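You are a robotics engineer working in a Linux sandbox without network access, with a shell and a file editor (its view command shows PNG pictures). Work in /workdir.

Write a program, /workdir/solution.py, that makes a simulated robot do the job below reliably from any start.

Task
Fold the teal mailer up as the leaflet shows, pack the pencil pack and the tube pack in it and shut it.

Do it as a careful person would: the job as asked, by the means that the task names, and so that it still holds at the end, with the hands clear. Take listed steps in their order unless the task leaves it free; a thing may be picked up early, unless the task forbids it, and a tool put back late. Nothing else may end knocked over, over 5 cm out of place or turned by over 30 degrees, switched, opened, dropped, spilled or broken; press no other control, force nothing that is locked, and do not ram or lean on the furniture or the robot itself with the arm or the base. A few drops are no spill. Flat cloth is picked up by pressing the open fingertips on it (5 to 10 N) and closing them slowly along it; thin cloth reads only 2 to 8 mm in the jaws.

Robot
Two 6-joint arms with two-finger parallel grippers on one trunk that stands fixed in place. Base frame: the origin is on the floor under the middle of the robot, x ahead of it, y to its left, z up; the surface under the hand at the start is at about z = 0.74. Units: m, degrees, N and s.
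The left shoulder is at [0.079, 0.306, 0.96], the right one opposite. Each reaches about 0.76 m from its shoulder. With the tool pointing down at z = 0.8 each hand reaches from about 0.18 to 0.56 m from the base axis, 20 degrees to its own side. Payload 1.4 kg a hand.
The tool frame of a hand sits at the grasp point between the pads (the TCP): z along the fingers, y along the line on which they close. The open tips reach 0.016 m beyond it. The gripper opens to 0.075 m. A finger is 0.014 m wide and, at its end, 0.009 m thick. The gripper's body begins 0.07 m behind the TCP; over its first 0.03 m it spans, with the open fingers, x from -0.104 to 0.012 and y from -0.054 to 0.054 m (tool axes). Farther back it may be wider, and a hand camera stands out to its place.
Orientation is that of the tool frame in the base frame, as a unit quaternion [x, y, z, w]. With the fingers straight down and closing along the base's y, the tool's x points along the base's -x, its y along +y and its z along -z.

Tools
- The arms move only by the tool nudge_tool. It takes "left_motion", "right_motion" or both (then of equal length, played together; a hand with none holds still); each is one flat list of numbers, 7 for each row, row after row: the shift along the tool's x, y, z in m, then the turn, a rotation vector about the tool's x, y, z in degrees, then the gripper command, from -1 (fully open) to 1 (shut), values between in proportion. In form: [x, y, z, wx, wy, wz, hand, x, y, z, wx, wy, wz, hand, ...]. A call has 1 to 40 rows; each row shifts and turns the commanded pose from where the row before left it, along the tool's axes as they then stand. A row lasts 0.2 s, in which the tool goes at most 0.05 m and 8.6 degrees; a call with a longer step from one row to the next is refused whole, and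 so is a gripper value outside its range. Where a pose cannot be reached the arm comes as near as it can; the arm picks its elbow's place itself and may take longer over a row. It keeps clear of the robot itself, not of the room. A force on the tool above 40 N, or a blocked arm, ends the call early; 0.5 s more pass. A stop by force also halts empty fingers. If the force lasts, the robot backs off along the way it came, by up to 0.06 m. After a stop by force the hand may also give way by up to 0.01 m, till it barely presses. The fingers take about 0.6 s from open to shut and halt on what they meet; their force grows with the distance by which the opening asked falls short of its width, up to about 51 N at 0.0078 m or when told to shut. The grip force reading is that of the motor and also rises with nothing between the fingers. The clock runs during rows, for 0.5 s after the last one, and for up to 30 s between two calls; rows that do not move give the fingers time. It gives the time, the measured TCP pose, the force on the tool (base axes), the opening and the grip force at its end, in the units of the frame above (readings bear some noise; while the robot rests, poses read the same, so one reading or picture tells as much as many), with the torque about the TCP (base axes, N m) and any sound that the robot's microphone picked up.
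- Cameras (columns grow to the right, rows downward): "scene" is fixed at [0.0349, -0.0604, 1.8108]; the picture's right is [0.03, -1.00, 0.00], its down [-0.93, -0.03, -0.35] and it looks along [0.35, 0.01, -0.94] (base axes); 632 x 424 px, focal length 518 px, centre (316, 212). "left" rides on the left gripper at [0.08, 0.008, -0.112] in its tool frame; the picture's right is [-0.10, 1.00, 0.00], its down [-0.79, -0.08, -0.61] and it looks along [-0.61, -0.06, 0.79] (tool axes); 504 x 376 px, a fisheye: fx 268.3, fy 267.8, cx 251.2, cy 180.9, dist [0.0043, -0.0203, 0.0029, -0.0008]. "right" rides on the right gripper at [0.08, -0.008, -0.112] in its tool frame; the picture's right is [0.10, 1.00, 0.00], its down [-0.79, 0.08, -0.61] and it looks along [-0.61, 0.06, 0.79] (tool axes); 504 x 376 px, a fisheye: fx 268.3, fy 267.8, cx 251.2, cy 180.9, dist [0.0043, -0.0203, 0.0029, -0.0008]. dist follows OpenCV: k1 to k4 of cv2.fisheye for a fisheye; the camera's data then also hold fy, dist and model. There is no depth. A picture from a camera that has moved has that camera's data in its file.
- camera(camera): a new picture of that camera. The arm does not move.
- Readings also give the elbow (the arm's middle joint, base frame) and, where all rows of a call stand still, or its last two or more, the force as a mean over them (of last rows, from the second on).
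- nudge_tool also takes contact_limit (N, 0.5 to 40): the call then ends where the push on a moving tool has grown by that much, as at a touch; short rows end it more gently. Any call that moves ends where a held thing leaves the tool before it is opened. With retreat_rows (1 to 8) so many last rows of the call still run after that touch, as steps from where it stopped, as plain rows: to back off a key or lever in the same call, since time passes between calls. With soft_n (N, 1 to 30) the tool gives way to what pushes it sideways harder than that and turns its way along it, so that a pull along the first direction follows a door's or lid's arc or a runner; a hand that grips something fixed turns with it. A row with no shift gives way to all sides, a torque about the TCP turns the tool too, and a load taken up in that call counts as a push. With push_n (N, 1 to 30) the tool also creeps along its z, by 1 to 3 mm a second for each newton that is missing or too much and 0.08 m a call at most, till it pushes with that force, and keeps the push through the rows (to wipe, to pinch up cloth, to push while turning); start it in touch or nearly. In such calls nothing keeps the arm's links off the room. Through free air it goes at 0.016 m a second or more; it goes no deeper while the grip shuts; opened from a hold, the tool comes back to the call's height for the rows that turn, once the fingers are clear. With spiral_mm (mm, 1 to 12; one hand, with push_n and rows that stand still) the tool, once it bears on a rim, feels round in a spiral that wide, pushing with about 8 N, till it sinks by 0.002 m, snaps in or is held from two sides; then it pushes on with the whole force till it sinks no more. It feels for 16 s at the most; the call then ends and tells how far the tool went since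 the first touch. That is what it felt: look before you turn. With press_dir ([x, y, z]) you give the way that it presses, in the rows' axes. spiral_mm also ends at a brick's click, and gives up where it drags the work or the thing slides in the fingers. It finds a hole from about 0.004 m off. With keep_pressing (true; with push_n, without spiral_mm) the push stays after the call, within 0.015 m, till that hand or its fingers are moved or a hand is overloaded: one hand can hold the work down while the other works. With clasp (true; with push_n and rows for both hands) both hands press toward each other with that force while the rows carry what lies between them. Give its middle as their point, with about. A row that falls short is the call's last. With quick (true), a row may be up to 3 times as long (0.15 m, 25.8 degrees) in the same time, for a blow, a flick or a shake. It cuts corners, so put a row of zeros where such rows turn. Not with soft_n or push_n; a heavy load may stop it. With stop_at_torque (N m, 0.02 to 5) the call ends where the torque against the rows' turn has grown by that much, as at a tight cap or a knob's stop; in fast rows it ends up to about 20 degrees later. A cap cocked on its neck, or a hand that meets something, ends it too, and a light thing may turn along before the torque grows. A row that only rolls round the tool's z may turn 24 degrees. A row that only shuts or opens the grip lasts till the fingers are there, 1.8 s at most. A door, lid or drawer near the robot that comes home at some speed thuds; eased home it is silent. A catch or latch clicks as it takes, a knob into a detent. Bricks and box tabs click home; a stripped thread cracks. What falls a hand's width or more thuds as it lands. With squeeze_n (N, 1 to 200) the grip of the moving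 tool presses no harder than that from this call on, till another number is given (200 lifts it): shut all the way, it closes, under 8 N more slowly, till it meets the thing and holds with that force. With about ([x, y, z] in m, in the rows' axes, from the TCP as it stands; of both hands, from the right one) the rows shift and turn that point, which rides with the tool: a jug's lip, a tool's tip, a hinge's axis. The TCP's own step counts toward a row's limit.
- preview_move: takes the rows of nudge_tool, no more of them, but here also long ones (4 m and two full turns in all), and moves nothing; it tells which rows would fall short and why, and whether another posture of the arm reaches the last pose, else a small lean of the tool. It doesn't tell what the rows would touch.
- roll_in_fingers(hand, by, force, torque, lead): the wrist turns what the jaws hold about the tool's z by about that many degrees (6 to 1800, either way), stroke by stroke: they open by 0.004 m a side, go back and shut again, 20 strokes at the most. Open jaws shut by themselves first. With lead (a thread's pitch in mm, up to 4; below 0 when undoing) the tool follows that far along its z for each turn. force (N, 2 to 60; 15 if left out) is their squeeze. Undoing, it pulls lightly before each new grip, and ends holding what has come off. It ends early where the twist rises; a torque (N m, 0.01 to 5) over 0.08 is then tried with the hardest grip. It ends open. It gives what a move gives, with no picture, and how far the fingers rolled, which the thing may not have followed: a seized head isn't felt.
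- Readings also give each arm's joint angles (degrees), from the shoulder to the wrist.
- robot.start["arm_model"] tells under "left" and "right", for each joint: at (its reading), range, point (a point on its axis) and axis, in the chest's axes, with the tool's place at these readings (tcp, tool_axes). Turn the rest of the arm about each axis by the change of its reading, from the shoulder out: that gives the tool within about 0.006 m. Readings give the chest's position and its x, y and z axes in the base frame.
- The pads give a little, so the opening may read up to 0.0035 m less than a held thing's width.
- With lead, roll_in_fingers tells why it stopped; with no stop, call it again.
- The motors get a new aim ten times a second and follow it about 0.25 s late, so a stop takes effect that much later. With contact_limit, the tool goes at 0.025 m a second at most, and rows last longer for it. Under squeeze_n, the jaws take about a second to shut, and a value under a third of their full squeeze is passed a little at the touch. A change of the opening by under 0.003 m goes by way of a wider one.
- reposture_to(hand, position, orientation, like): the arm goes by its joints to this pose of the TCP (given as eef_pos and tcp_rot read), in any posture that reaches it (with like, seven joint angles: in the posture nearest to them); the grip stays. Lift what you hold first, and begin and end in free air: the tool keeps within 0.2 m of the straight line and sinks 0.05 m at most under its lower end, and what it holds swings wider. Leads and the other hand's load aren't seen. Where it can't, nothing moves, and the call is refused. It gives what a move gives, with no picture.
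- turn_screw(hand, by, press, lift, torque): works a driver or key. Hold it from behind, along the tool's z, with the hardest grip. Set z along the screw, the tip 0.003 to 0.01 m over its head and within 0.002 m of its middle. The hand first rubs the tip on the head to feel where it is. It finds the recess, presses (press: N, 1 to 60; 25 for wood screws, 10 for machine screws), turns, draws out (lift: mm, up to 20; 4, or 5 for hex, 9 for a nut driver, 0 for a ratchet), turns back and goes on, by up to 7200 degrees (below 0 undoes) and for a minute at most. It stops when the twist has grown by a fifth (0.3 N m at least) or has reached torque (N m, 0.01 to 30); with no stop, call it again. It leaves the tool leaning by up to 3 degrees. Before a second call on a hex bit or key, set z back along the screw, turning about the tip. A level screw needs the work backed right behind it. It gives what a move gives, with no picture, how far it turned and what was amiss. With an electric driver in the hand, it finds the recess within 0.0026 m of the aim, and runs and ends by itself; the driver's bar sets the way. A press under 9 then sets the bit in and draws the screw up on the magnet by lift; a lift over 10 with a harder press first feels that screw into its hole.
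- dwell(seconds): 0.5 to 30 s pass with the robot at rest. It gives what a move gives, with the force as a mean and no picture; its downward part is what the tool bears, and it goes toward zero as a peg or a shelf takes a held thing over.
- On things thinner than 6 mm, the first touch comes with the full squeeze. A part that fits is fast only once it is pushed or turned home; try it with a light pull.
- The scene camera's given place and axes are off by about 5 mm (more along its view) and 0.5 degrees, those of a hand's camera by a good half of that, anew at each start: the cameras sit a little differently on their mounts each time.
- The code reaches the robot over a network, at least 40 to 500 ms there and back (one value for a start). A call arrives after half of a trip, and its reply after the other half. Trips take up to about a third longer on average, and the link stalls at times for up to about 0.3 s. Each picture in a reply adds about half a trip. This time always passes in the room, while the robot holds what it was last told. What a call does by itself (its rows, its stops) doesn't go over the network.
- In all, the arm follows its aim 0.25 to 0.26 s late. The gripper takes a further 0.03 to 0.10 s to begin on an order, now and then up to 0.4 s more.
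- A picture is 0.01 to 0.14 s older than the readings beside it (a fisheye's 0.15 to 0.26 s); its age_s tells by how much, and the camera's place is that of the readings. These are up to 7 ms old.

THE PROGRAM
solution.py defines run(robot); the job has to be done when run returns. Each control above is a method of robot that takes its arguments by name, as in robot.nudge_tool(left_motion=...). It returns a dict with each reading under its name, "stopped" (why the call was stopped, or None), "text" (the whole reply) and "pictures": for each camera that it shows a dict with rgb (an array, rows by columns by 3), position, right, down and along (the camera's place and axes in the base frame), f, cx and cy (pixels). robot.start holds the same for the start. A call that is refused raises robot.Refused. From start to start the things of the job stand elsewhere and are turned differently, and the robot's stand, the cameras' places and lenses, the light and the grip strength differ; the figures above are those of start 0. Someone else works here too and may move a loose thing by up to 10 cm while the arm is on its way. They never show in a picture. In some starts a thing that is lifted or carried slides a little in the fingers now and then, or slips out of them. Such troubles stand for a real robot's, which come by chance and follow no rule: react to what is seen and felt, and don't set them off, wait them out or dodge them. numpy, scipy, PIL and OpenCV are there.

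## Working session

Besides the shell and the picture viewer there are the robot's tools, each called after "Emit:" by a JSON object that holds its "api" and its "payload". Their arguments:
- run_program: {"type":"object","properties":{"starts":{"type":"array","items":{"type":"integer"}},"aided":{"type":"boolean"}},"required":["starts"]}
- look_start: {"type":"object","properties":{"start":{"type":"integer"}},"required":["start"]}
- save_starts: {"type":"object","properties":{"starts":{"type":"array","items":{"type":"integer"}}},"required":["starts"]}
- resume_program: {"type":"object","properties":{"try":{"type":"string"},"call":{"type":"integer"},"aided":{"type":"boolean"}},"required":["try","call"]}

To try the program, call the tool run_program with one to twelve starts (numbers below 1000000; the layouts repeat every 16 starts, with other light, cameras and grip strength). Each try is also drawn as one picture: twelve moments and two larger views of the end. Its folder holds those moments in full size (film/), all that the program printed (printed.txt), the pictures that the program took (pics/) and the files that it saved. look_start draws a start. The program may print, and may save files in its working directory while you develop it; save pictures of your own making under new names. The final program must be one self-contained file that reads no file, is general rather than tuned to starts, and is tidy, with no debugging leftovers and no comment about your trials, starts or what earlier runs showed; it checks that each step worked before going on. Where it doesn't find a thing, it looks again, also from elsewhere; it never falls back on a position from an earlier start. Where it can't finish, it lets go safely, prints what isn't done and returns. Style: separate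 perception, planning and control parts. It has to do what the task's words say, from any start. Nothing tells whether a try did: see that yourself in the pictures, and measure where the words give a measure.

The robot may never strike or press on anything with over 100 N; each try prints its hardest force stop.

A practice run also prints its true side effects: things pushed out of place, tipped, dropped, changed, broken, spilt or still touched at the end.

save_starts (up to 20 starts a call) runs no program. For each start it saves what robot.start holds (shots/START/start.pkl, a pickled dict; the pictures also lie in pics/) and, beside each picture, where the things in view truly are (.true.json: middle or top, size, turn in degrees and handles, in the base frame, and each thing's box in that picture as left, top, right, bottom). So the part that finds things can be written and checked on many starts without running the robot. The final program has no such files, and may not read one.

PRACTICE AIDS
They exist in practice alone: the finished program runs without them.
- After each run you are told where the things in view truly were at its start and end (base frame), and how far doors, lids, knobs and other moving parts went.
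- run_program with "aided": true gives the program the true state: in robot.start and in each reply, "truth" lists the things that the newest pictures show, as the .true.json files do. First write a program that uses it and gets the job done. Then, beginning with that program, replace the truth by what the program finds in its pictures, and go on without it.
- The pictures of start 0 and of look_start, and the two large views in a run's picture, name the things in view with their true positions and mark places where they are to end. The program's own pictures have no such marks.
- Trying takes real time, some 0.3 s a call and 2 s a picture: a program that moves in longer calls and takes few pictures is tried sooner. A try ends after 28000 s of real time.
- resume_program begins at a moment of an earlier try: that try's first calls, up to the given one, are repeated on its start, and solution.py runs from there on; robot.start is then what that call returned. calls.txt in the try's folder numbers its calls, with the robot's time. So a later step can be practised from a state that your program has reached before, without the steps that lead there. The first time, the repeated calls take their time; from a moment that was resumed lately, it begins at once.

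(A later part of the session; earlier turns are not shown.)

```bash
cd /workdir && cat src/b_perception.py
```

```text
from a_geometry import *
# ======================================================================================
# Perception
# ======================================================================================

TEAL = 0.3


class Picture:
    """A picture with its camera model and the colour channels that the fits use."""

    def __init__(self, data):
        self.rgb = np.asarray(data["rgb"])
        left, _, right = np.linalg.svd(np.column_stack([data["right"], data["down"], data["along"]]))
        self.given = pose(data["position"], left @ right)
        self.focal = np.array([data["f"], data.get("fy", data["f"])], float)
        self.centre = np.array([data["cx"], data["cy"]], float)
        self.dist = np.array(data["dist"]) if data.get("model") == "fisheye" else None
        colour = cv2.GaussianBlur(self.rgb.astype(np.float32), (0, 0), 0.6)
        self.grey = colour.mean(2)
        self.shade = np.log(self.grey + 12)
        cyan = (colour[..., 1] + colour[..., 2]) / 2
        self.chroma = cyan - colour[..., 0]
        self.teal = self.chroma / (cyan + 12)

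    def _stretch(self, t):
        k, t2 = self.dist, t * t
        return 1 + t2 * (k[0] + t2 * (k[1] + t2 * (k[2] + t2 * k[3])))

    def project(self, T, points):
        X = (np.asarray(points, float) - T[:3, 3]) @ T[:3, :3]
        if self.dist is None:
            return X[..., :2] / np.maximum(X[..., 2:], 1e-3) * self.focal + self.centre
        r = np.linalg.norm(X[..., :2], axis=-1, keepdims=True) + 1e-12
        t = np.minimum(np.arctan2(r, X[..., 2:]), 1.7)
        return X[..., :2] / r * t * self._stretch(t) * self.focal + self.centre

    def rays(self, T, pixels):
        m = (np.asarray(pixels, float) - self.centre) / self.focal
        if self.dist is None:
            return unit(np.concatenate([m, np.ones(m.shape[:-1] + (1,))], -1)) @ T[:3, :3].T
        t = d = np.linalg.norm(m, axis=-1, keepdims=True) + 1e-12
        for _ in range(8):
            t = d / self._stretch(t)
        return np.concatenate([m / d * np.sin(t), np.cos(t)], -1) @ T[:3, :3].T

    def on_level(self, T, pixels, height):
        rays = self.rays(T, pixels)
        return T[:3, 3] + rays * (height - T[2, 3]) / np.minimum(rays[..., 2:], -1e-3)

    @staticmethod
    def read(channel, pixels, outside=0.0):
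        return map_coordinates(channel, [pixels[..., 1], pixels[..., 0]], order=1, cval=outside)


def nominal_mount(hand):
    s = SIDE[hand]
    return pose([0.0803, s * 0.0078, -0.1116], frame([-0.6091, -s * 0.0598, 0.7908], np.array([-s * 0.0977, 0.9952, 0])))


def find_mount(picture, hand):
    """Where the camera sits on its gripper, from the outline of the open fingers."""
    outlines = (([[5, 3.33, 18.57], [5, 8.37, -9.78], [5, 27.06, -55]], (8, 8), 1),
                ([[-2.85, 0, 18.57], [-40.74, 2.28, -20], [-60.83, 4.41, -40]], (8, 4), -1),
                ([[4, 0, 18.57], [4, 3.33, 18.57]], (2,), 1))
    points, tangents = [], []
    for s in (1, -1):
        for corners, counts, sense in outlines:
            corners = np.array(corners, float)
            for a, b, count in zip(corners[:-1], corners[1:], counts):
                for t in np.arange(1, count + 1) / (count + 1):
                    points.append((a + (b - a) * t + [0, 37.5, 0]) * [MM, s * MM, MM])
                    tangents.append(unit((b - a) * sense * s * [1, s, 1]))
    points, tangents = np.array(points), np.array(tangents)
    scale = np.array([3 * MM] * 3 + [np.radians(0.25)] * 3)
    nominal, x = nominal_mount(hand), np.zeros(6)
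    for reach in (14, 10, 6, 3, 3):
        T = nudged(nominal, x * scale)
        pixels = picture.project(T, points)
        normals = unit((picture.project(T, points + tangents * MM) - pixels)[:, ::-1] * [1, -1])
        t = np.arange(-reach - 1, reach + 1.01, 0.25)
        profile = picture.read(picture.grey, pixels[:, None] + t[:, None] * normals[:, None])
        rise = profile[:, 8:] - profile[:, :-8]
        best, top = rise.argmax(1), rise.max(1)
        good = (top > 25) & (best > 0) & (best < rise.shape[1] - 1)
        weight = np.maximum(rise - 0.6 * top[:, None], 0) * (abs(np.arange(rise.shape[1]) - best[:, None]) < 8)
        found = pixels + normals * ((weight @ t[4:-4]) / (weight.sum(1) + 1e-9))[:, None]

        def misfit(y):
            gaps = ((picture.project(nudged(nominal, y * scale), points) - found) * normals).sum(1)
            return np.concatenate([gaps * good / 0.3, y])

        x = least_squares(misfit, x, loss="soft_l1", f_scale=2).x
    return nudged(nominal, x * scale)


def gripper_solids(opening):
    """Convex pieces of a gripper in its tool frame, each as its corner points."""
    finger = np.array([[6, 0, 19], [6, 4, 19], [-5, 0, 19], [-5, 4, 19], [6, 28, -57], [6, 0, -57], [0, 28, -72], [0, 0, -72],
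                       [-42, 0, -20], [-42, 10, -20], [-100, 0, -52], [-100, 22, -57]]) * MM
    body = np.array([[x, y, z] for x in (-104, 8) for y in (-52, 52) for z in (-70, -100)]) * MM
    return [(finger + [0, opening / 2, 0]) * [1, s, 1] for s in (1, -1)] + [body]


def robot_mask(picture, camera, arms, own=None):
    """True where the picture is clear of the robot. arms: hand -> (joint angles, tool pose, opening)."""
    hidden = np.zeros(picture.grey.shape, np.uint8)
    for hand, (q, tool, opening) in arms.items():
        drawn = np.zeros_like(hidden)
        for solid in gripper_solids(opening):
            corners = apply(tool, solid)
            filled = np.concatenate([corners, ((corners[:, None] + corners) / 2).reshape(-1, 3)])
            filled = filled[(filled - camera[:3, 3]) @ camera[:3, 2] > -0.01]
            if len(filled) > 2:
                cv2.fillConvexPoly(drawn, cv2.convexHull(np.round(picture.project(camera, filled)).astype(np.int32)), 1)
        joints = KINEMATICS[hand].chain(q)[1]
        rods = [(joints[5], apply(tool, [-0.044, 0, -0.1]), 0.045), (joints[3], joints[5], 0.05)]
        if hand != own:
            rods += [(joints[1], joints[2], 0.05), (joints[2], joints[3], 0.05),
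                     (apply(tool, [0, 0, -0.11]), apply(tool, [0.085, 0, -0.118]), 0.025)]
        for a, b, radius in rods:
            for p in np.linspace(a, b, 10):
                away = p - camera[:3, 3]
                if away @ camera[:3, 2] > 0.02:
                    size = picture.focal[0] * np.arcsin(min(radius / np.linalg.norm(away), 1.0))
                    cv2.circle(drawn, tuple(int(c) for c in picture.project(camera, p)), int(size), 1, -1)
        grow = 7 if hand == own or own is None else 21
        hidden |= cv2.dilate(drawn, np.ones((grow, grow), np.uint8))
    if picture.dist is not None:
        rows, columns = np.indices(hidden.shape)
        hidden[np.hypot(columns - picture.centre[0], rows - picture.centre[1]) > 268] = 1
    hidden[:3], hidden[-3:], hidden[:, :3], hidden[:, -3:] = 1, 1, 1, 1
    return hidden == 0


def _outline_samples():
    rows = []
    for k, panel in enumerate(PANELS):
        for side, (a, b) in enumerate(zip(panel.outline, np.roll(panel.outline, -1, 0))):
            count = max(1, int(np.linalg.norm(b - a) / (4 * MM)))
            for t in (np.arange(count) + 0.5) / count:
                p = a + (b - a) * t
                beyond = p + panel.normals[side] * MM
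                joined = [j for j, other in enumerate(PANELS) if side in panel.creases and j != k
                          and (PARENT[j] == k or PARENT[k] == j) and other.contains(beyond)]
                if not (panel.name == "front" and abs(p[0]) < 12 * MM and p[1] < -0.1):
                    rows.append((k, p, panel.along[side], panel.normals[side], joined[0] if joined else -1))
    return [np.array(column) for column in zip(*rows)]


EDGE_PANEL, EDGE_POINT, EDGE_ALONG, EDGE_NORMAL, EDGE_JOINED = _outline_samples()


RIMS = [np.vstack([np.linspace(a, b, int(np.linalg.norm(b - a) / 0.02) + 1, endpoint=False)
                   for a, b in zip(panel.outline, np.roll(panel.outline, -1, 0))]) for panel in PANELS]


def fill(shape, polygons):
    mask = np.zeros(shape, np.uint8)
    for polygon in polygons:
        cv2.fillPoly(mask, [np.round(np.clip(polygon, -2000, 2000) * 8).astype(np.int32)], 1, shift=3)
    return mask


def cast(poses, eye, rays):
    """For rays from the eye, the distance to each panel's near face (infinite where it is missed)."""
    depth = np.full((len(rays), len(PANELS)), np.inf)
    for k, (panel, T) in enumerate(zip(PANELS, poses)):
        origin, local = (eye - T[:3, 3]) @ T[:3, :3], rays @ T[:3, :3]
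        t = (np.sign(origin[2]) * CARD / 2 - origin[2]) / (local[:, 2] + 1e-12)
        hit = (t > 0) & panel.contains(origin + t[:, None] * local)
        depth[hit, k] = t[hit]
    return depth


class Outline:
    """The borders of the mailer's teal faces that a camera should see."""

    def __init__(self, picture, camera, poses, clear):
        eye = camera[:3, 3]
        facing = ((eye - poses[:, :3, 3]) * poses[:, :3, 2]).sum(1)
        R, sense = poses[EDGE_PANEL, :3, :3], np.sign(facing)[EDGE_PANEL]
        points = np.einsum("nij,nj->ni", R, EDGE_POINT + np.outer(sense, UP) * CARD / 2) + poses[EDGE_PANEL, :3, 3]
        pixels = picture.project(camera, points)
        outward = picture.project(camera, points + np.einsum("nij,nj->ni", R, EDGE_NORMAL) * MM) - pixels
        along = picture.project(camera, points + np.einsum("nij,nj->ni", R, EDGE_ALONG) * MM) - pixels
        normals = unit(along[:, ::-1] * [1, -1])
        spread = (outward * normals).sum(1)
        normals *= np.sign(spread)[:, None]
        rows = np.arange(len(points))
        inside = cast(poses, eye, picture.rays(camera, pixels - 2 * normals))
        beyond = cast(poses, eye, picture.rays(camera, pixels + 3 * normals))
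        own = inside[rows, EDGE_PANEL]
        open_air = np.isinf(beyond.min(1))
        crease = EDGE_JOINED >= 0
        covered = beyond.min(1) < np.linalg.norm(points - eye, axis=1) - 6 * MM
        keep = np.isfinite(own) & (own <= inside.min(1) + 1e-4) & ~covered & (abs(spread) > 0.05)
        keep &= open_air | ~crease & (beyond.min(1) > own + 8 * MM)
        free = clear.astype(np.float32)
        keep &= (picture.read(free, pixels - 2 * normals) > 0.99) & (picture.read(free, pixels + 2 * normals) > 0.99)
        self.panel, self.points, self.pixels = EDGE_PANEL[keep], points[keep], pixels[keep]
        self.normals, self.open_air, self.crease = normals[keep], open_air[keep], crease[keep]
        self.weight = np.minimum(np.linalg.norm(along[keep], axis=1), 1.0) * np.where(self.crease, 0.4, 1.0)
        moved = picture.project(camera, self.points[:, None] + np.eye(3) * 1e-5) - self.pixels[:, None]
        self.gain = np.einsum("nij,nj->ni", moved, self.normals) / 1e-5

    def response(self, picture, clear, reach):
        """How much each place on each border's normal looks like the end of a teal face."""
        t = np.arange(-reach - 3, reach + 3.01, 0.5)
        line = self.pixels[:, None] + t[:, None] * self.normals[:, None]
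        teal, chroma, shade = (picture.read(c, line) for c in (picture.teal, picture.chroma, picture.shade))
        free = picture.read(clear.astype(np.float32), line)[:, 6:-6] > 0.99
        inner, outer = teal[:, 2:-10], np.minimum(teal[:, 8:-4], teal[:, 11:-1])
        fall = (chroma[:, 4:-8] - chroma[:, 8:-4]) / (np.maximum(chroma[:, 2:-10], 0) + 8)
        ends = np.clip(fall, 0, 1) * np.clip((inner - outer) / 0.25, 0, 1)
        step = np.clip(abs(shade[:, 4:-8] - shade[:, 8:-4]) * 1.5, 0, 0.5) * ~self.open_air[:, None]
        strength = np.maximum(ends, step) * np.clip((np.minimum(inner, teal[:, :-12]) - 0.15) / 0.1, 0, 1)
        return t[6:-6], strength * free


class Belief:
    """Gaussian belief about the mailer's place and creases, and the errors of arms and scene camera."""

    PLACE, ANGLES, SCENE, SIZE = slice(0, 6), slice(6, 22), slice(34, 40), 46
    JOINTS = {"left": slice(22, 28), "right": slice(28, 34)}
    LOCAL = slice(40, 46)
    LOCAL_SPREAD = np.array([2.5 * MM] * 3 + [np.radians(0.5)] * 3)

    def __init__(self):
        self.x = np.zeros(self.SIZE)
        spread = np.zeros(self.SIZE)
        spread[self.PLACE] = [0.02, 0.02, 0.3 * MM, 0.002, 0.002, 0.1]
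        spread[self.ANGLES] = np.radians(0.3)
        spread[22:34] = np.radians([1, 1.5, 1.5, 2, 1.5, 1.5] * 2)
        spread[self.SCENE] = [5 * MM, 5 * MM, 10 * MM] + [np.radians(0.5)] * 3
        spread[self.LOCAL] = self.LOCAL_SPREAD
        self.P = np.diag(spread ** 2)

    def place(self, x=None):
        p = (self.x if x is None else x)[self.PLACE]
        return pose(p[:3] + [0, 0, TABLE], exp_rot([p[3], p[4], 0]) @ exp_rot([0, 0, p[5]]))

    def angle(self, name):
        return float(np.degrees(self.x[self.ANGLES][INDEX[name] - 1]))

    def loosen(self, k, value, spread):
        self.x[k] = value
        self.P[k, :], self.P[:, k] = 0, 0
        self.P[k, k] = spread ** 2

    def expect_angle(self, name, degrees, spread):
        self.loosen(self.ANGLES.start + INDEX[name] - 1, np.radians(degrees), np.radians(spread))

    def expect_place(self, M, shift, degrees):
        values = (M[0, 3], M[1, 3], 0, 0, 0, np.radians(yaw_of(M)))
        for k, spread in enumerate((shift, shift, 0.3 * MM, 0.004, 0.004, np.radians(degrees))):
            self.loosen(k, values[k], spread)

    def disturb(self, shift, degrees):
        for k, spread in ((0, shift), (1, shift), (5, np.radians(degrees))):
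            self.P[k, k] += spread ** 2

    def tool(self, hand, q, x=None):
        x = self.x if x is None else x
        return nudged(KINEMATICS[hand].forward(q + x[self.JOINTS[hand]]), x[self.LOCAL])


class Sighting:
    """One picture, explained by the belief's state."""

    def __init__(self, belief, picture, arms, hand=None, mount=None, leaflet=()):
        self.belief, self.picture, self.hand, self.mount = belief, picture, hand, mount
        self.q = arms[hand][0] if hand else None
        for k, spread in zip(range(belief.LOCAL.start, belief.SIZE), belief.LOCAL_SPREAD):
            belief.loosen(k, 0.0, spread)
        seen = {h: (q + belief.x[belief.JOINTS[h]], belief.tool(h, q), opening) for h, (q, opening) in arms.items()}
        camera = self.camera(belief.x)
        self.clear = robot_mask(picture, camera, seen, hand)
        rows, columns = np.indices(self.clear.shape)
        ground = picture.on_level(camera, np.dstack([columns, rows]), TABLE)[..., :2]
        self.table = (ground[..., 0] < 0.95) & (abs(ground[..., 1]) < 0.9)
        if len(leaflet):
            faces = ConvexHull(np.vstack([leaflet, leaflet + 9 * (leaflet - camera[:2, 3])])).equations
            self.table &= (ground @ faces[:, :2].T + faces[:, 2]).max(2) > 0

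    def camera(self, x):
        if self.hand:
            return self.belief.tool(self.hand, self.q, x) @ self.mount
        return nudged(self.picture.given, x[Belief.SCENE])

    def outline(self, x):
        """The visible borders at state x, and how far each moves across itself per unit of the state."""
        b, camera = self.belief, self.camera(x)
        poses = panel_poses(b.place(x), x[b.ANGLES])
        o = Outline(self.picture, camera, poses, self.clear)

        def about(origin):
            return np.hstack([o.gain, np.cross(o.points - origin, o.gain)])

        J = np.zeros((len(o.points), b.SIZE))
        J[:, b.PLACE] = about(b.place(x)[:3, 3])
        for k, panel in enumerate(PANELS[1:], 1):
            moment = np.cross(o.points - apply(poses[k], panel.hinge), o.gain)
            J[:, b.ANGLES.start + k - 1] = moment @ (poses[k][:3, :3] @ panel.axis) * CARRIED[o.panel, k - 1]
        if self.hand:
            J[:, b.LOCAL] = -about(b.tool(self.hand, self.q, x)[:3, 3])
            J[:, b.JOINTS[self.hand]] = J[:, b.LOCAL] @ KINEMATICS[self.hand].jacobian(self.q + x[b.JOINTS[self.hand]])
        else:
            J[:, b.SCENE] = -about(camera[:3, 3])
        return o, J

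    def search(self, x, random, trials=150):
        """The best of many guesses, each built by trusting a few edges in turn."""
        o, J = self.outline(x)
        if len(J) < 10:
            return x
        P0 = self.belief.P
        reach = float(np.clip(np.ceil(2.5 * np.sqrt(((J @ P0) * J).sum(1).max())), 4, 70))
        t, strength = o.response(self.picture, self.clear, reach)
        peaks = strength * (strength >= np.roll(strength, 1, 1)) * (strength >= np.roll(strength, -1, 1)) * (strength > 0.2)
        wide = cv2.GaussianBlur(cv2.dilate(np.minimum(strength * 2, 1).astype(np.float32), np.ones((1, 3))), (9, 1), 2)
        rows, best, best_score = np.arange(len(J)), x, -np.inf
        information = np.linalg.inv(P0)
        for _ in range(trials):
            d, P = self.belief.x - x, P0.copy()
            for _ in range(14):
                variance = ((J @ P) * J).sum(1) + 1
                i = random.choice(len(J), p=np.minimum(variance, 30) / np.minimum(variance, 30).sum())
                odds = peaks[i] * np.exp(-0.5 * (t - J[i] @ d) ** 2 / variance[i])
                if random.random() * (odds.sum() + 0.03) < odds.sum():
                    gain = P @ J[i] / variance[i]
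                    d = d + gain * (random.choice(t, p=odds / odds.sum()) - J[i] @ d)
                    P -= np.outer(gain, gain) * variance[i]
            column = np.clip(np.round((J @ d - t[0]) * 2).astype(int), 0, len(t) - 1)
            off = x + d - self.belief.x
            score = wide[rows, column] @ o.weight - 0.5 * off @ information @ off
            if score > best_score:
                best, best_score = x + d, score
        return best

    def refine(self, x, widths=(4, 3, 2, 1.5, 1, 1)):
        """Pull the borders onto the nearest edges; gives the state, its covariance and each border's match."""
        information = np.linalg.inv(self.belief.P)
        for width in widths:
            o, J = self.outline(x)
            t, strength = o.response(self.picture, self.clear, 3 * width + 1)
            best = (strength * np.exp(-0.5 * (t / (1.5 * width)) ** 2)).argmax(1)
            top = strength[np.arange(len(J)), best]
            near = np.maximum(strength - 0.6 * top[:, None], 0) * (abs(t - t[best][:, None]) <= 1.5)
            gap = near @ t / (near.sum(1) + 1e-9)
            found = np.clip(top * 4 - 0.4, 0, 1)
            d = np.zeros(len(x))
            for _ in range(3):
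                match = found / (1 + ((gap - J @ d) / width) ** 2)
                w = match * o.weight / 1.5 ** 2
                A = information + J.T @ (J * w[:, None])
                d = np.linalg.solve(A, J.T @ (w * gap) + information @ (self.belief.x - x))
            x = x + d
        return x, np.linalg.inv(A), o, match

    def silhouette(self, x):
        """The areas (m2) where picture and state both show the mailer, and where only one of them does."""
        b, camera = self.belief, self.camera(x)
        poses = panel_poses(b.place(x), x[b.ANGLES])
        drawn = fill(self.clear.shape, [self.picture.project(camera, apply(T, rim)) for T, rim in zip(poses, RIMS)]) > 0
        teal = self.picture.teal > TEAL
        differ = (drawn & ~teal | teal & ~drawn & self.table) & self.clear
        differ = cv2.morphologyEx(differ.astype(np.uint8), cv2.MORPH_OPEN, np.ones((3, 3)))
        pixel = (np.linalg.norm(camera[:3, 3] - b.place(x)[:3, 3]) / self.picture.focal[0]) ** 2
        return (drawn & teal & self.clear).sum() * pixel, differ.sum() * pixel

    def merit(self, x):
        """How well a state explains the picture's edges and its teal."""
        b, camera = self.belief, self.camera(x)
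        o = Outline(self.picture, camera, panel_poses(b.place(x), x[b.ANGLES]), self.clear)
        t, strength = o.response(self.picture, self.clear, 5)
        found = (np.minimum(strength * 2.5, 1) * np.exp(-0.5 * (t / 3) ** 2)).max(1)
        return (found - 0.4) @ o.weight - self.silhouette(x)[1] / (40 * MM * MM)

    def scan(self, x, k):
        """The state with the one crease k turned to where it best explains the picture."""
        mean, spread = self.belief.x[k], np.sqrt(self.belief.P[k, k])
        options = np.tile(x, (int(5 * spread / np.radians(5)) + 1, 1))
        options[:, k] = mean + np.linspace(-2.5, 2.5, len(options)) * spread
        return max(options, key=lambda y: self.merit(y) - ((y[k] - mean) / spread) ** 2)

    def fit(self, random):
        """Explain the picture; creases that are hardly known are first tried all along their range."""
        b = self.belief
        vague = [k for k in range(b.ANGLES.start, b.ANGLES.stop) if b.P[k, k] > np.radians(11) ** 2]
        guesses = [self.refine(self.search(b.x, random), (4, 3))[0] for _ in range(3)]
        x = max(guesses, key=self.merit)
        for k in vague + vague[:-1]:
            x = self.scan(x, k)
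        guesses = [self.refine(x), self.refine(self.search(x, random, 60))]
        return Fit(self, *max(guesses, key=lambda guess: self.merit(guess[0])))


class Fit:
    """A state found in a picture, its covariance, and whether it can be trusted."""

    def __init__(self, sighting, x, P, outline, match):
        self.sighting, self.x, self.P, self.outline, self.match = sighting, x, P, outline, match
        shared, differing = sighting.silhouette(x)
        self.agreement = shared / (shared + differing + 1e-9)
        self.support = outline.weight @ (match > 0.4)
        self.share = self.support / (outline.weight.sum() + 1e-9)
        self.sound = self.support > 25 and self.share > 0.5 and self.agreement > 0.75
```

```bash
cd /workdir && cat src/b1_finding.py src/b2_planning.py
```

```text
from b_perception import *


class Chart:
    """A picture redrawn as a plan of the things at one height."""

    def __init__(self, sighting, height, step, middle=(0.47, 0.0), half=(0.39, 0.8)):
        self.picture, self.camera = sighting.picture, sighting.camera(sighting.belief.x)
        self.height, self.step, self.origin = height, step, np.subtract(middle, half)
        xs, ys = (np.arange(0, 2 * h, step) + o for h, o in zip(half, self.origin))
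        self.points = np.stack([*np.meshgrid(xs, ys, indexing="ij"), np.full((len(xs), len(ys)), height)], -1)
        self.pixels = self.picture.project(self.camera, self.points).astype(np.float32)
        self.seen = self.draw(sighting.clear) > 0.99

    def draw(self, channel):
        return cv2.remap(channel.astype(np.float32), self.pixels, None, cv2.INTER_LINEAR)

    def cells(self, points):
        """The columns and rows that these points cover."""
        eye = self.camera[:3, 3]
        cast_down = eye + (points - eye) * (eye[2] - self.height) / np.maximum(eye[2] - points[..., 2:], 0.02)
        return ((cast_down[..., :2] - self.origin) / self.step)[..., ::-1]

    def without(self, polygon):
        blocked = np.zeros(self.seen.shape, np.uint8)
        if len(polygon):
            cv2.fillConvexPoly(blocked, np.round((polygon - self.origin) / self.step)[:, ::-1].astype(np.int32), 1)
        return self.seen & (blocked == 0)


def locate_mailer(sighting, angles, leaflet):
    """Where a mailer with these creases best covers the teal of a picture, and the share that it covers."""
    chart = Chart(sighting, TABLE, 4 * MM)
    teal = chart.draw(sighting.picture.teal) > TEAL
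    votes = (np.where(teal, 1, -1) * chart.without(leaflet)).astype(np.float32)
    size = 2 * int(0.3 / chart.step) + 1
    near = cv2.boxFilter(np.maximum(votes, 0), -1, (size // 3, size // 3), borderType=cv2.BORDER_CONSTANT)
    spot = chart.points[np.unravel_index(near.argmax(), near.shape)]
    for _ in range(2):
        best = (-np.inf,)
        for yaw in range(-180, 180, 4):
            poses = panel_poses(table_pose(*spot[:2], yaw), angles)
            shape = fill((size, size), [chart.cells(apply(T, panel.outline)) - chart.cells(spot) + size // 2
                                        for T, panel in zip(poses, PANELS)])
            score = cv2.filter2D(votes, -1, shape.astype(np.float32), borderType=cv2.BORDER_CONSTANT)
            best = max(best, (score.max(), yaw, score.argmax(), shape.sum()))
        spot = chart.points.reshape(-1, 3)[best[2]]
    return table_pose(*spot[:2], best[1]), best[0] / best[3]


def find_leaflet(sighting):
    """The table area that the leaflet stands on or leans over, from its teal drawings."""
    chart, belief = Chart(sighting, TABLE, 4 * MM, (0.65, 0), (0.45, 0.8)), sighting.belief
    poses = panel_poses(belief.place(), belief.x[Belief.ANGLES])
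    mailer = fill(chart.seen.shape, [chart.cells(apply(T, panel.outline)) for T, panel in zip(poses, PANELS)])
    rest = (chart.draw(sighting.picture.teal) > 0.22) & chart.seen & (cv2.dilate(mailer, np.ones((7, 7))) == 0)
    rest = cv2.morphologyEx(rest.astype(np.uint8), cv2.MORPH_OPEN, np.ones((4, 4)))
    count, labels = cv2.connectedComponents(cv2.dilate(rest, np.ones((25, 25))))
    if count < 2:
        return np.zeros((0, 2))
    drawings = chart.points[(labels == 1 + np.bincount(labels[rest > 0])[1:].argmax()) & (rest > 0), :2]
    grown = (drawings[:, None] + 0.035 * np.array([[cosd(a), sind(a)] for a in range(0, 360, 30)])).reshape(-1, 2)
    return grown[ConvexHull(grown).vertices]


def find_table_edge(sighting):
    """How far ahead the table begins: the farthest long straight border before the robot."""
    chart = Chart(sighting, TABLE, 4 * MM, (0.23, 0), (0.15, 0.6))
    colour = np.log(chart.draw(sighting.picture.rgb) + 12)
    usable = chart.seen & (cv2.dilate(chart.draw(sighting.picture.teal), np.ones((3, 3))) < 0.2)
    change = abs(colour[4:] - colour[:-4]).max(2)
    for row in reversed(range(len(change))):
        both = usable[row] & usable[row + 4]
        if both.sum() > 30 and np.median(change[row, both]) > 0.12:
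            return float(chart.points[row, 0, 0])
    return float(chart.points[0, 0, 0])


class Pack:
    """One of the things to be packed: its size, and how much a colour looks like its top."""

    def __init__(self, name, size, likeness, contrast):
        self.name, self.size, self.likeness, self.contrast = name, np.array(size) * MM, likeness, contrast


PACKS = [Pack("pencil pack", (100, 40, 17), lambda c: (c[..., 0] - c[..., 2]) / (c.mean(-1) + 60), 0.3),
         Pack("tube pack", (72, 38, 17), lambda c: np.log(c.min(-1) + 60), 0.08)]


def find_pack(sighting, pack, base, leaflet, near=None, radius=0.15):
    """The pose of a pack lying at the height base, from the four sides of its top, and how clear they are."""
    step = 1.5 * MM if near is not None else 2.5 * MM
    window = () if near is None else (near[:2], (radius, radius))
    chart = Chart(sighting, base + pack.size[2], step, *window)
    usable = chart.without(leaflet).astype(np.float32)
    look = pack.likeness(chart.draw(sighting.picture.rgb)).astype(np.float32)
    span = np.arange(-int(0.065 / step), int(0.065 / step) + 1) * step
    grid = np.stack(np.meshgrid(span, span, indexing="ij"), -1)

    def score(yaw, rows=slice(None), columns=slice(None)):
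        local = grid @ turn(UP, yaw)[:2, :2]
        sides = []
        for axis, sense in ((0, 1), (0, -1), (1, 1), (1, -1)):
            out = sense * local[..., axis] - pack.size[axis] / 2
            kernel = -out * np.exp(-0.5 * (out / (1.4 * step)) ** 2) * (abs(local[..., 1 - axis]) < pack.size[1 - axis] / 2 - 2 * MM)
            inner, outer = (np.maximum(k, 0) / np.maximum(k, 0).sum() for k in (kernel, -kernel))
            fall = cv2.filter2D(look[rows, columns], -1, inner - outer)
            sides.append(np.tanh(fall / pack.contrast) * (cv2.filter2D(usable[rows, columns], -1, inner + outer) > 1.9))
        return np.mean(sides, 0) * 0.6 + np.min(sides, 0) * 0.4

    scores = np.array([score(yaw) for yaw in range(0, 180, 6)])
    k, row, column = np.unravel_index(scores.argmax(), scores.shape)
    reach = len(span) // 2 + 5
    rows, columns = slice(max(row - reach, 0), row + reach), slice(max(column - reach, 0), column + reach)
    fine = np.array([score(6 * k + d, rows, columns) for d in range(-6, 7)])
    weights = np.maximum(fine - 0.95 * fine.max(), 0) + 1e-12 * (fine == fine.max())
    yaw = 6 * k + np.average(np.arange(-6, 7), weights=weights.sum((1, 2)))
    middle = np.average(chart.points[rows, columns].reshape(-1, 3), 0, weights.sum(0).ravel())
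    return pose([*middle[:2], base], turn(UP, yaw)), float(fine.max())
from b1_finding import *
# ======================================================================================
# Planning
# ======================================================================================

OPEN = 0.075
FINGER = 8 * MM
STIFFNESS = np.array([80, 80, 80, 10, 10, 10.0])
STICTION = np.radians([0.28, 0.88, 0.53, 0.52, 0.42, 0.45])
SAG = np.radians([0, 0, -0.22, 0.08, -0.05, 0])


class Setback(Exception):
    """A step did not go as planned."""


class Way:
    """A true tool pose, the jaws' opening, and the force and torque to exert at a point of the tool."""

    def __init__(self, T, opening=None, force=(0, 0, 0), point=(0, 0, TIP), torque=(0, 0, 0)):
        self.T, self.opening = T, opening
        self.force, self.point, self.torque = (np.array(v, float) for v in (force, point, torque))

    def toward(self, other, t):
        def mix(a, b):
            return a * (1 - t) + b * t

        point = mix(self.point, other.point)
        R = between(self.T, other.T, t)[:3, :3]
        p = mix(apply(self.T, point), apply(other.T, point)) - R @ point
        return Way(pose(p, R), mix(self.opening, other.opening), mix(self.force, other.force), point,
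                   mix(self.torque, other.torque))

    def wrench(self):
        return np.concatenate([self.force, np.cross(self.T[:3, :3] @ self.point, self.force) + self.torque])


def reach(M, p, R, point=(0, 0, TIP), opening=None, force=(0, 0, 0), torque=(0, 0, 0)):
    """The way that puts a point of the tool at p with orientation R, all given in the frame M."""
    return Way(M @ pose(np.asarray(p, float) - R @ point, R), opening, M[:3, :3] @ force, point, M[:3, :3] @ torque)


BALLS = np.array([[0, 0, 9], [92, 0, -123], [-50, 0, -90], [-44, 0, -166]]) * MM


def trunk_gap(T):
    """How far a hand keeps from the robot's own trunk and shoulders."""
    P = apply(T, BALLS)
    gaps = np.hypot(np.maximum(P[:, 0] - 0.153, 0), np.maximum(P[:, 2] - 0.86, 0)) - [0.025, 0.025, 0.07, 0.08]
    return min(gaps.min(), np.hypot(T[0, 3] - 0.06, abs(T[1, 3]) - 0.3) - 0.2)


def hand_gap(A, B):
    """How far two hands keep from each other."""
    radii = np.array([0.025, 0.025, 0.07, 0.07])
    return (np.linalg.norm(apply(A, BALLS)[:, None] - apply(B, BALLS), axis=2) - radii[:, None] - radii).min()


def comfort(hand, way):
    """The least margin of a way, in degrees to a joint's limit or millimetres to the trunk."""
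    kinematics = KINEMATICS[hand]
    margin = kinematics.margin(way.T)
    if margin < 0:
        return margin
    margin = min(margin, trunk_gap(way.T) / MM)
    if way.force.any():
        q = kinematics.solve(way.T)
        q = q + kinematics.jacobian(q).T @ way.wrench() / STIFFNESS
        margin = min(margin, np.degrees(np.minimum(q - kinematics.LOW, kinematics.HIGH - q).min()),
                     trunk_gap(kinematics.forward(q)) / MM)
    return margin


def cuboid(xs, ys, zs):
    return np.array([[x, y, z] for x in xs for y in ys for z in zs]) * MM


FINGER_SOLIDS = [cuboid((-7, 7), (0, 8), (-12, 16)), gripper_solids(0)[0] * [1, 1, 1] - [0, 0, 3 * MM]]
HAND_SOLIDS = [cuboid((-104, 12), (-54, 54), (-70, -100)), cuboid((-85, 0), (-40, 40), (-100, -200)),
               cuboid((0, 85), (-10, 10), (-105, -122)), cuboid((72, 114), (-24, 24), (-98, -145))]
FINGER_FACES, HAND_FACES = ([ConvexHull(solid).equations for solid in solids] for solids in (FINGER_SOLIDS, HAND_SOLIDS))


def _panel_samples(panel, spacing=12 * MM):
    low, high = panel.outline.min(0), panel.outline.max(0)
    grid = np.array([[u, v, 0] for u in np.arange(low[0], high[0], 2 * spacing) for v in np.arange(low[1], high[1], 2 * spacing)])
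    borders = [np.linspace(a, b, int(np.linalg.norm(b - a) / spacing) + 1, endpoint=False)
               for a, b in zip(panel.outline, np.roll(panel.outline, -1, 0))]
    return np.vstack([grid[panel.contains(grid)]] + borders)


PANEL_SAMPLES = [_panel_samples(panel) for panel in PANELS]


def mailer_points(M, angles):
    return np.vstack([apply(T, samples) for T, samples in zip(panel_poses(M, angles), PANEL_SAMPLES)])


def room_gap(T, opening, points):
    """How far a hand keeps from the table and from these points."""
    local = (points - T[:3, 3]) @ T[:3, :3]
    folded = np.column_stack([local[:, 0], abs(local[:, 1]) - opening / 2, local[:, 2]])
    gaps = [(X @ faces[:, :3].T + faces[:, 3]).max(1).min()
            for X, solids in ((folded, FINGER_FACES), (local, HAND_FACES)) for faces in solids]
    finger = np.vstack(FINGER_SOLIDS) + [0, opening / 2, 0]
    corners = np.vstack(HAND_SOLIDS + [finger, finger * [1, -1, 1]])
    return min(*gaps, apply(T, corners)[:, 2].min() - TABLE)


def raised(hand, T, lift):
    """A reachable pose this much above T, leaning toward the shoulder as far as it must."""
    p = T[:3, 3] + UP * lift
    home = unit((KINEMATICS[hand].shoulder - p) * [1, 1, 0])
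    tilt = np.cross(T[:3, 2], -UP)
    upright = exp_rot(unit(tilt) * np.arccos(np.clip(-T[2, 2], -1, 1))) @ T[:3, :3]
    easy = pose(p, turn(np.cross(UP, home), 35) @ upright)
    options = [between(pose(p, T[:3, :3]), easy, t) for t in np.linspace(0, 1, 7)]
    return next((S for S in options if comfort(hand, Way(S)) > 8), None)


def line(A, B):
    count = steps(A, B, 0.025, 8)
    return [between(A, B, (k + 1) / count) for k in range(count)]


def swing(hand, A, B):
    """Poses from A to B that turn each joint evenly and do not dip."""
    kinematics = KINEMATICS[hand]
    a, b = kinematics.solve(A), kinematics.solve(B)
    count = max(steps(A, B, 0.04, 8), int(np.degrees(abs(b - a).max()) / 8) + 1)
    poses = []
    for t in np.arange(1, count + 1) / count:
        T = kinematics.forward(a + (b - a) * t)
        high = shifted(T, UP * max(A[2, 3] * (1 - t) + B[2, 3] * t - T[2, 3], 0))
        poses.append(high if kinematics.margin(high) > 3 else T)
    return poses


def route(hand, start, goal, points, other):
    """Ways through free air from start to goal, clear of the points and of the other hand's pose."""
    if KINEMATICS[hand].margin(goal.T) < 0:
        raise Setback(f"the {hand} hand cannot reach {np.round(goal.T[:3, 3], 3)}")

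    def gap(T, opening):
        return min(room_gap(T, opening, points), hand_gap(T, other) + 0.02, trunk_gap(T) + 0.02)

    opening = max(start.opening, goal.opening)
    ends = [(way.T[:3, 3], gap(way.T, way.opening)) for way in (start, goal)]
    best = (-np.inf, None)
    for height in np.arange(0.74, 1.07, 0.04):
        A, B = (raised(hand, way.T, max(height - way.T[2, 3], 0)) if height > way.T[2, 3] else way.T for way in (start, goal))
        if A is None or B is None:
            continue
        ways = [Way(T, start.opening) for T in line(start.T, A)] + [Way(T, opening) for T in swing(hand, A, B)]
        ways += [Way(T, goal.opening) for T in line(B, goal.T)]
        slack = min(min(gap(way.T, way.opening) - min(0.03, *(g + 0.3 * np.linalg.norm(way.T[:3, 3] - p) for p, g in ends)),
                        KINEMATICS[hand].margin(way.T)) for way in ways)
        if slack > best[0]:
            best = (slack, ways)
        if slack > -2 * MM:
            break
    if best[0] < -0.03:
        raise Setback(f"the {hand} hand finds no free way to {np.round(goal.T[:3, 3], 3)}")
    return best[1][:-1] + [goal]
```

```bash
cd /workdir && cat src/b3_strokes.py src/c_control.py
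```

```text
from b2_planning import *


def aim(lean_u, lean_v, roll):
    """A hand that points down, leans toward +u and +v, and has its camera at the azimuth roll."""
    return exp_rot(np.radians([-lean_v, lean_u, 0])) @ frame(-UP, np.array([cosd(roll), sind(roll), 0]))


def at(M, p, R, side=1, opening=0, force=(0, 0, 0), point=(0, 0, TIP)):
    """The way that puts a point of the tool at p in the frame M, mirrored in u for side -1; p and opening in mm."""
    flip, handed = np.array([side, 1, 1]), np.array([1, side, 1])
    point = np.array(point) * handed
    R = flip[:, None] * R * handed
    T = pose(np.array(p) * MM * flip - R @ point, R)
    return Way(M @ T, opening * MM, M[:3, :3] @ (np.array(force) * flip), point)


def backed(way, back, up=0.0):
    """The way drawn back along the fingers and raised."""
    return Way(shifted(way.T, UP * up - way.T[:3, 2] * back), way.opening)


def ray(degrees):
    return np.array([cosd(degrees), sind(degrees)])


def tip_corners(R):
    """The corners of the shut fingertips from their middle, in mm."""
    return np.array([[x, y, 0] for x in (-7, 7) for y in (-8, 8)]) @ R.T


class Handle:
    """A place on a flap's free edge and how a hand is turned to it. x runs outward from the crease, in mm."""

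    PLACES = {"front": (-60, -30, 30, 60), "tuck": (-35, 0, 35), "inner+": (-30, 30), "inner-": (-30, 30)}
    PRESS = 26

    def __init__(self, name, hand, sense, along, pitch=0):
        panel = PANELS[INDEX[name]]
        out = np.cross(UP, panel.axis)
        self.name, self.hand, self.sense, self.along, self.pitch = name, hand, sense, along, pitch
        self.length = ((panel.outline - panel.hinge) @ out).max() / MM
        self.frame = pose(panel.hinge + panel.axis * along * MM, np.column_stack([out, -panel.axis, UP]))

    def way(self, M, x, w, lean, offset=0, opening=0, force=(0, 0)):
        """The fingertips' middle, or a point offset outward from it, at x and w; the hand leans outward."""
        R = aim(lean, 0, -90 * self.sense) @ turn(EY, self.pitch)
        return at(M @ self.frame, (x, 0, w), R, 1, opening, (force[0], 0, force[1]), (0, -self.sense * offset * MM, TIP))

    def where(self, M, T, offset):
        return apply(inverse(M @ self.frame) @ T, [0, -self.sense * offset * MM, TIP])[::2] / MM

    def held(self, M, angle, depth, opening=0, up=0, press=0):
        x, w = (self.length - depth) * ray(angle)
        return self.way(M, x, w + 1.5 + up, 90 - angle, 0, opening, (0, -press))

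    def pinch_ways(self, M, lift):
        """The extremes of a pinch: one finger presses beside the crease while the other lifts the edge."""
        x, heel = self.length - 77, -45.5
        return [self.way(M, x, 70, 2.5, heel, 75)] + [self.way(M, x, 0, lean, heel, 75, (0, -self.PRESS)) for lean in (2.5, -lift / 2, -lift)]

    def entry(self, M, angle, depth):
        """The ways by which the jaws close on the flap from this angle, and the angle at which they hold it."""
        if angle >= 40:
            x, w = (self.length - depth / 2) * cosd(angle), (self.length - depth) * sind(angle)
            above = [self.way(M, x, w + up, 2, 0, 40) for up in (60, 40, 0)]
            astride = self.way(M, x, w, 2, 0, 24).toward(self.held(M, 88, depth, 24), 0.3)
            return above + [astride, self.held(M, 88, depth, 12), self.held(M, 88, depth)], 88
        x, w = self.length * ray(angle) + [8.3 - 0.62 * depth, -6.9 - 0.79 * depth]
        w = max(w, 5.5)
        beside = [self.way(M, x + out, w + up, 38, 26, 36) for out, up in ((30, 65), (30, 8), (25, 0), (0, 0))]
        return beside + [self.way(M, x, w + 2, 38, 13, 10), self.held(M, 57, depth, 5), self.held(M, 62, depth)], 62


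def back_wall_ways(M, handle):
    """With the tuck clamped: pull back wall and lid up taut; then, clamped on the lid, fold the wall over and back."""
    def chain(wall, lid, tuck, beyond, opening=0, pull=0):
        x, w = 58 * ray(wall) + 99.5 * ray(lid) + beyond * ray(tuck)
        return handle.way(M, x, w + 1.5, 90 - tuck, 0, opening, pull * ray(lid))

    def deep(wall, push, opening=0, beyond=-24):
        lid = 44 + (wall - 42) * 0.22
        return chain(wall, lid, lid, beyond, opening, -push)

    return {"pull": [chain(t, t, max(57, t), 33, pull=4) for t in (5, 15, 30, 45, 60, 70, 80)],
            "lower": [chain(t, t, max(48, t), 33, pull=2) for t in (65, 52, 42)],
            "open": [chain(42, 44, 46, 33, 40)], "slide": [deep(42, 0, 40)], "clamp": [deep(42, 0)],
            "fold": [deep(*key) for key in ((55, 0), (70, 0), (85, 0), (100, 0), (115, 2), (130, 4), (142, 5), (150, 8))],
            "crease": [deep(*key) for key in ((158, 12), (165, 16), (170, 22))],
            "stand": [deep(*key) for key in ((160, 10), (145, 4), (130, 0), (115, 0), (100, 0), (92, 0))],
            "free": [deep(92, 0, 70)], "leave": [deep(92, 0, 70, 70)]}


def floor_hold(M, side, up=0, press=0):
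    return at(M, (20, -20, 3 + up), aim(0, -28, 0), side, 0, (0, 0, -press), (0, FINGER, TIP))


def front_hold(M, side, u, w, lean, opening=0, press=0):
    return at(M, (u, -51.5, w), aim(lean, 0, 0), side, opening, (0, 0, -press))


# Fingertip u, v, w; the hand's leans and roll; the ear's angle where it is being pushed.
EAR_KEYS = {
    "back": [(160, 104, 60, 55, 0, -86, None), (140, 104, 27, 60, 4, -84, None), (103, 102, 24, 61, 4, -82, None),
             (105, 72, 24, 60, 2, -86, -20), (116, 49, 23, 55, 0, -90, 20), (109, 30, 22, 50, -14, -100, 60),
             (89, 19, 21, 44, -24, -114, 100), (70, 23, 21, 44, -28, -124, 135), (59, 31, 21, 42, -28, -136, 162)],
    "front": [(126, -85, 70, 35, -16, -134, None), (117, -78, 20, 35, -14, -134, None),
              (119, -50, 20, 35, -14, -136, 20), (109, -29, 20, 35, -12, -144, 60),
              (89, -19, 20, 33, -5, -152, 100), (69, -23, 19, 35, 3, -154, 135), (58, -32, 19, 35, 10, -154, 162)]}


def ear_ways(M, side, wall):
    """A shut fingertip gets behind an ear, sweeps it in well past square, and leaves."""
    keys, sense = EAR_KEYS[wall], 1 if wall == "back" else -1

    def way(key, push=True):
        force, a = np.zeros(3), key[6]
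        if push and a is not None:
            along, across = np.array([cosd(a), -sense * sind(a), 0]), np.array([sind(a), sense * cosd(a), 0])
            force = (0.4 * max(a, 0) + 12) / 27 * (0.45 * along - across)
        return at(M, key[:3], aim(*key[3:6]), side, 0, force)

    behind = sum(key[6] is None for key in keys)
    leave = [keys[-2], keys[-3], (112, sense * 24, 24, *keys[-4][3:]), (125, sense * 10, 76, *keys[-4][3:])]
    return {"above": [way(keys[0])], "behind": [way(key) for key in keys[1:behind]],
            "hook": [way(key) for key in keys[behind:-4]], "sweep": [way(key) for key in keys[-4:]],
            "leave": [way(key, False) for key in leave]}


def ear_grip(M, side, wall, opening, up=0, press=0):
    """Jaws astride the back ear, with the back wall at this angle."""
    R = turn(EX, wall - 90)
    return at(M, R @ [0, -24, 40] + [85, 51.5, 1.5 + up], R @ aim(0, -25, -90), side, opening, (0, -press / 2, -press))


# The three creases of a side flap; the fingertip's distance along the inner wall; lean; opening; push.
SIDE_KEYS = [(26, 14, 6, 38, 42, 0, 0.6), (45, 20, 9, 38, 40, 0, 0.8), (72, 25, 10, 37, 38, 20, 1), (90, 42, 15, 35, 35, 42, 1.5),
             (90, 72, 20, 32, 32, 50, 2), (90, 85, 37, 34, 18, 45, 2.5), (90, 88, 57, 38, 2, 36, 2.5), (90, 86, 71, 41, -8, 33, 2),
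             (90, 80, 100, 42, -8, 15.5, 0), (90, 85, 95, 42, 0, 9.7, 0)]


def side_way(M, side, key):
    """The inner finger on the inner wall, the other finger keeping outside the outer wall."""
    outer, top, inner, along, lean, opening, push = key
    normal = np.insert(ray(outer + top + inner - 90), 1, 0)
    u, w = [88, 1.5] + 58.3 * ray(outer) + 6.7 * ray(outer + top) + along * ray(outer + top + inner)
    R = turn(EY, lean) @ aim(0, -12, -90)
    corner = min((np.array([0, opening / 2 + y, 0]) for y in (0, 8)), key=lambda c: R @ c @ normal)
    return at(M, [u, -10, w] + 1.5 * normal - R @ corner, R, side, opening, -push * normal)


def side_tip(M, side, u, w):
    return at(M, (u, -10, w), turn(EY, 42) @ aim(0, -12, -90), side)


def tilted(M, side, degrees):
    """The mailer raised on this side, about the other end of its floor."""
    edge, R = np.array([-side * HALF_LENGTH, 0, 0]), turn(EY, -side * degrees)
    return M @ pose(edge - R @ edge, R)


def ridge_way(M, side, w, press=0):
    return at(M, (81, 0, w), aim(15, -12, 0), side, 0, (0, 0, -press))


def lid_frame(back, lid):
    """From the lid's crease: u, along the lid, and toward its inner face."""
    return pose(np.array([0, *([51.5, 1.5] + 58 * ray(back))]) * MM, turn(EX, back + lid))


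def raise_lid_ways(M, lid):
    """Open jaws slide over the lid's right edge, stand it up and clamp it."""
    def way(frame_, p, attitude, opening, rear=True, press=0):
        point = (0, -opening / 2 * MM * rear, TIP)
        return at(M, apply(frame_, np.array(p) * MM) / MM, aim(*attitude), 1, opening, (0, 0, -press), point)

    leaning, upright = lid_frame(89, lid - 89), lid_frame(89, 1)
    return {"astride": [way(leaning, (42, 72, -7), (60, 5, -42), 75, False)],
            "raise": [way(leaning, (52, 70, -12), (57, 4, -34), 70), way(lid_frame(89, -25), (52, 60, -5), (51, 2, -18), 60),
                      way(upright, (50, 55, -2), (45, 0, 0), 40)],
            "clamp": [way(upright, (50, 55, 0), (45, 0, 0), 0)], "hold": [way(upright, (50, 55, 0), (45, 0, 0), 0, press=7)]}


class Wing:
    """How a hand rolls one of the lid's wings flat against the lid, and then holds the lid there."""

    def __init__(self, side, lean, roll, along, clamp):
        self.side, self.lean, self.roll, self.along, self.clamp = side, lean, roll, along, clamp
        self.name, self.hand = "wing" + TAG[side], HAND_AT[side]

    def on_lid(self, M, p, lid=0, opening=0, force=(0, 0, 0)):
        L = lid_frame(90, lid)
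        return at(M, apply(L, np.array(p) * MM) / MM, turn(EX, lid) @ aim(self.lean, 0, self.roll), self.side, opening, L[:3, :3] @ force)

    def key(self, M, angle, radius=35, push=1, behind=13):
        """One finger on the wing's outer face; the other keeps behind the lid."""
        u, inward = 77 + radius * cosd(angle) + 1.5 * sind(angle), radius * sind(angle) - 1.5 * cosd(angle)
        pad = inward - 8 * np.clip((105 - angle) / 30, 0, 1)
        rear = min(pad, -behind)
        force = push * (angle > 0) * 1.7 * (0.4 * angle + 12) / radius * np.array([-sind(angle), 0, cosd(angle)])
        return self.on_lid(M, (u + 7 * cosd(self.lean), self.along - 7 * sind(self.lean), (pad + rear) / 2), 0, pad - rear, force)

    def ways(self, M):
        return {"above": [backed(self.key(M, -20), 0.015, 0.04)], "behind": [self.key(M, -20)],
                "turn": [self.key(M, *key) for key in ((5, 34), (25, 36), (45, 39), (65, 39))],
                "roll": [self.key(M, angle) for angle in (85, 105, 125)],
                "clamp": [self.key(M, 140, 30, behind=10), self.on_lid(M, self.clamp)],
                "hold": [self.on_lid(M, self.clamp, force=(0, -2.5, 0))],
                "leave": [self.on_lid(M, self.clamp)] + [self.key(M, angle, push=0) for angle in (140, 120, 95, 75)]
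                + [Way(shifted(self.key(M, 75).T, M[:3, :3] @ [self.side * 0.05, 0, 0.04]))]}


LEFT_WING, RIGHT_WING = Wing(-1, 62, 180, 62, (60, 60, 1.5)), Wing(1, 45, 0, 58, (52, 53, 1.5))


def tuck_way(M, lid, tuck, lean, radius=38, push=1, off=0):
    """A shut fingertip on the tuck's outer face; the lid's angle counts from upright."""
    R, normal = aim(42, lean, 0), np.array([0, *ray(lid + tuck)])
    p = np.array([0, *([51.5, 59.5] + 99.5 * ray(90 + lid) + radius * ray(90 + lid + tuck))])
    force = -normal * push * (tuck > 0) * 2.7 * (0.4 * tuck + 12) / radius
    return at(M, p + normal * (1.5 + off - (tip_corners(R) @ normal).min()), R, 1, 0, force)


def steer_ways(M, lid, tuck):
    """Both hands lower the lid: the left one turns it, the right one keeps the tuck bent in."""
    finger = tuck_way(M, lid, tuck, max(-8 - lid / 4, -22), 38 - lid / 8)
    clamp = LEFT_WING.on_lid(M, LEFT_WING.clamp, lid, force=(0, 0, (0.4 * lid + 12) / 20))
    clamp.force += -finger.force - 2 * UP
    return clamp, finger


def lid_top(M, v, w, press=0):
    return at(M, (0, v, w), aim(30, -10, 0), 1, 0, (0, 0, -press))
from b2_planning import *
# ======================================================================================
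# Control
# ======================================================================================


class Arm:
    """What one arm was told and what it read, and how both differ from where the tool truly is."""

    def __init__(self, hand, belief, reply):
        self.hand, self.belief, self.kinematics = hand, belief, KINEMATICS[hand]
        self.local, self.drift = np.zeros(6), np.zeros(6)
        self.take(reply)
        self.restart(self.width)

    def take(self, reply):
        self.read = pose(reply[self.hand + "_eef_pos"], Rotation.from_quat(reply[self.hand + "_tcp_rot"]).as_matrix())
        q = self.kinematics.solve(self.read)
        self.q = np.radians(np.delete(reply[self.hand + "_joint angles"], 2)) if q is None else q
        self.width = reply[self.hand + "_gripper_width"]
        self.force = np.array(reply[self.hand + "_force"])

    def restart(self, opening):
        self.told, self.way = self.read, Way(self.pose, opening)

    @property
    def offsets(self):
        return self.belief.x[Belief.JOINTS[self.hand]]

    @property
    def pose(self):
        return nudged(self.kinematics.forward(self.q + self.offsets), self.local)

    def joints_for(self, T):
        q = self.kinematics.solve(nudged(T, -self.local))
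        if q is None or (q - self.offsets < Kinematics.LOW).any() or (q - self.offsets > Kinematics.HIGH).any():
            raise Setback(f"the {self.hand} hand cannot reach {np.round(T[:3, 3], 3)}")
        return q - self.offsets

    def rows(self, ways, shift, degrees, hold):
        """Commanded poses and grips along the ways, led on for the joints' friction and give."""
        path, last = [], self.way
        for way in ways:
            way.opening = last.opening if way.opening is None else way.opening
            count = max(steps(last.T, way.T, shift, degrees), int(np.linalg.norm(way.force - last.force) / 5) + 1)
            path += [last.toward(way, (i + 1) / count) for i in range(count)]
            last = way
        joints = [self.joints_for(way.T) for way in [self.way] + path]
        rows, told = [], self.told
        for way, before, q in zip(path, joints, joints[1:]):
            self.drift = np.clip(self.drift + (q - before) / np.radians(0.1), -1, 1)
            aim = self.kinematics.forward(q + SAG + STICTION * self.drift + self.kinematics.jacobian(q).T @ way.wrench() / STIFFNESS)
            count = steps(told, aim, 0.049, 8.5)
            grip = float(np.clip(1 - 2 * way.opening / OPEN, -1, 1))
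            rows += [(between(told, aim, (i + 1) / count), grip) for i in range(count)]
            told = aim
        self.way = last
        return rows + rows[-1:] * hold


class Rig:
    """The robot's two arms and three cameras."""

    def __init__(self, robot):
        self.robot, self.belief = robot, Belief()
        self.random = np.random.default_rng(0)
        self.arms = {hand: Arm(hand, self.belief, robot.start) for hand in HANDS}
        self.mounts = {hand: find_mount(Picture(robot.start["pictures"][hand]), hand) for hand in HANDS}

    def move(self, ways, shift=0.04, degrees=8, hold=0, **options):
        """Move one hand or both along their ways."""
        rows = {hand: self.arms[hand].rows(way if isinstance(way, list) else [way], shift, degrees, hold)
                for hand, way in ways.items()}
        length = max(map(len, rows.values()))
        for first in range(0, length, 40):
            motions = {}
            for hand, path in rows.items():
                arm, numbers = self.arms[hand], []
                for T, grip in (path + path[-1:] * (length - len(path)))[first:first + 40]:
                    step = inverse(arm.told) @ T
                    numbers += [*step[:3, 3], *np.degrees(log_rot(step[:3, :3])), grip]
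                    arm.told = T
                motions[hand + "_motion"] = [round(float(n), 6) for n in numbers]
            self._take(self.robot.nudge_tool(**motions, **options))

    def obstacles(self):
        return mailer_points(self.belief.place(), self.belief.x[Belief.ANGLES])

    def route(self, hand, goal):
        arm = self.arms[hand]
        goal.opening = arm.way.opening if goal.opening is None else goal.opening
        return route(hand, arm.way, goal, self.obstacles(), self.arms[OTHER[hand]].pose)

    def _take(self, reply):
        trouble = reply["stopped"]
        for hand, arm in self.arms.items():
            arm.take(reply)
            short = [reply[key] for key in reply if key.startswith(hand) and "out of reach" in key]
            if reply["stopped"] or short:
                arm.restart(arm.way.opening)
                trouble = trouble or f"the {hand} hand fell short: {short[0]}"
        if trouble:
            raise Setback(trouble)

    def sight(self, camera):
        picture = Picture(self.robot.camera(camera=camera)["pictures"][camera])
        arms = {hand: (arm.q, arm.width) for hand, arm in self.arms.items()}
        return Sighting(self.belief, picture, arms, *((camera, self.mounts[camera]) if camera in HANDS else ()))

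    def accept(self, sighting, x, P):
        """Take over a fit; the arms' ways keep meaning the poses that the arms are in."""
        before = {hand: arm.pose for hand, arm in self.arms.items()}
        self.belief.x, self.belief.P = x, P
        if sighting.hand:
            self.arms[sighting.hand].local = x[Belief.LOCAL].copy()
        for hand, arm in self.arms.items():
            arm.way.T = arm.pose @ inverse(before[hand]) @ arm.way.T

    def look(self, camera):
        sighting = self.sight(camera)
        x, P, outline, match = sighting.fit(self.random)
        self.accept(sighting, x, P)
        return sighting, outline, match
```

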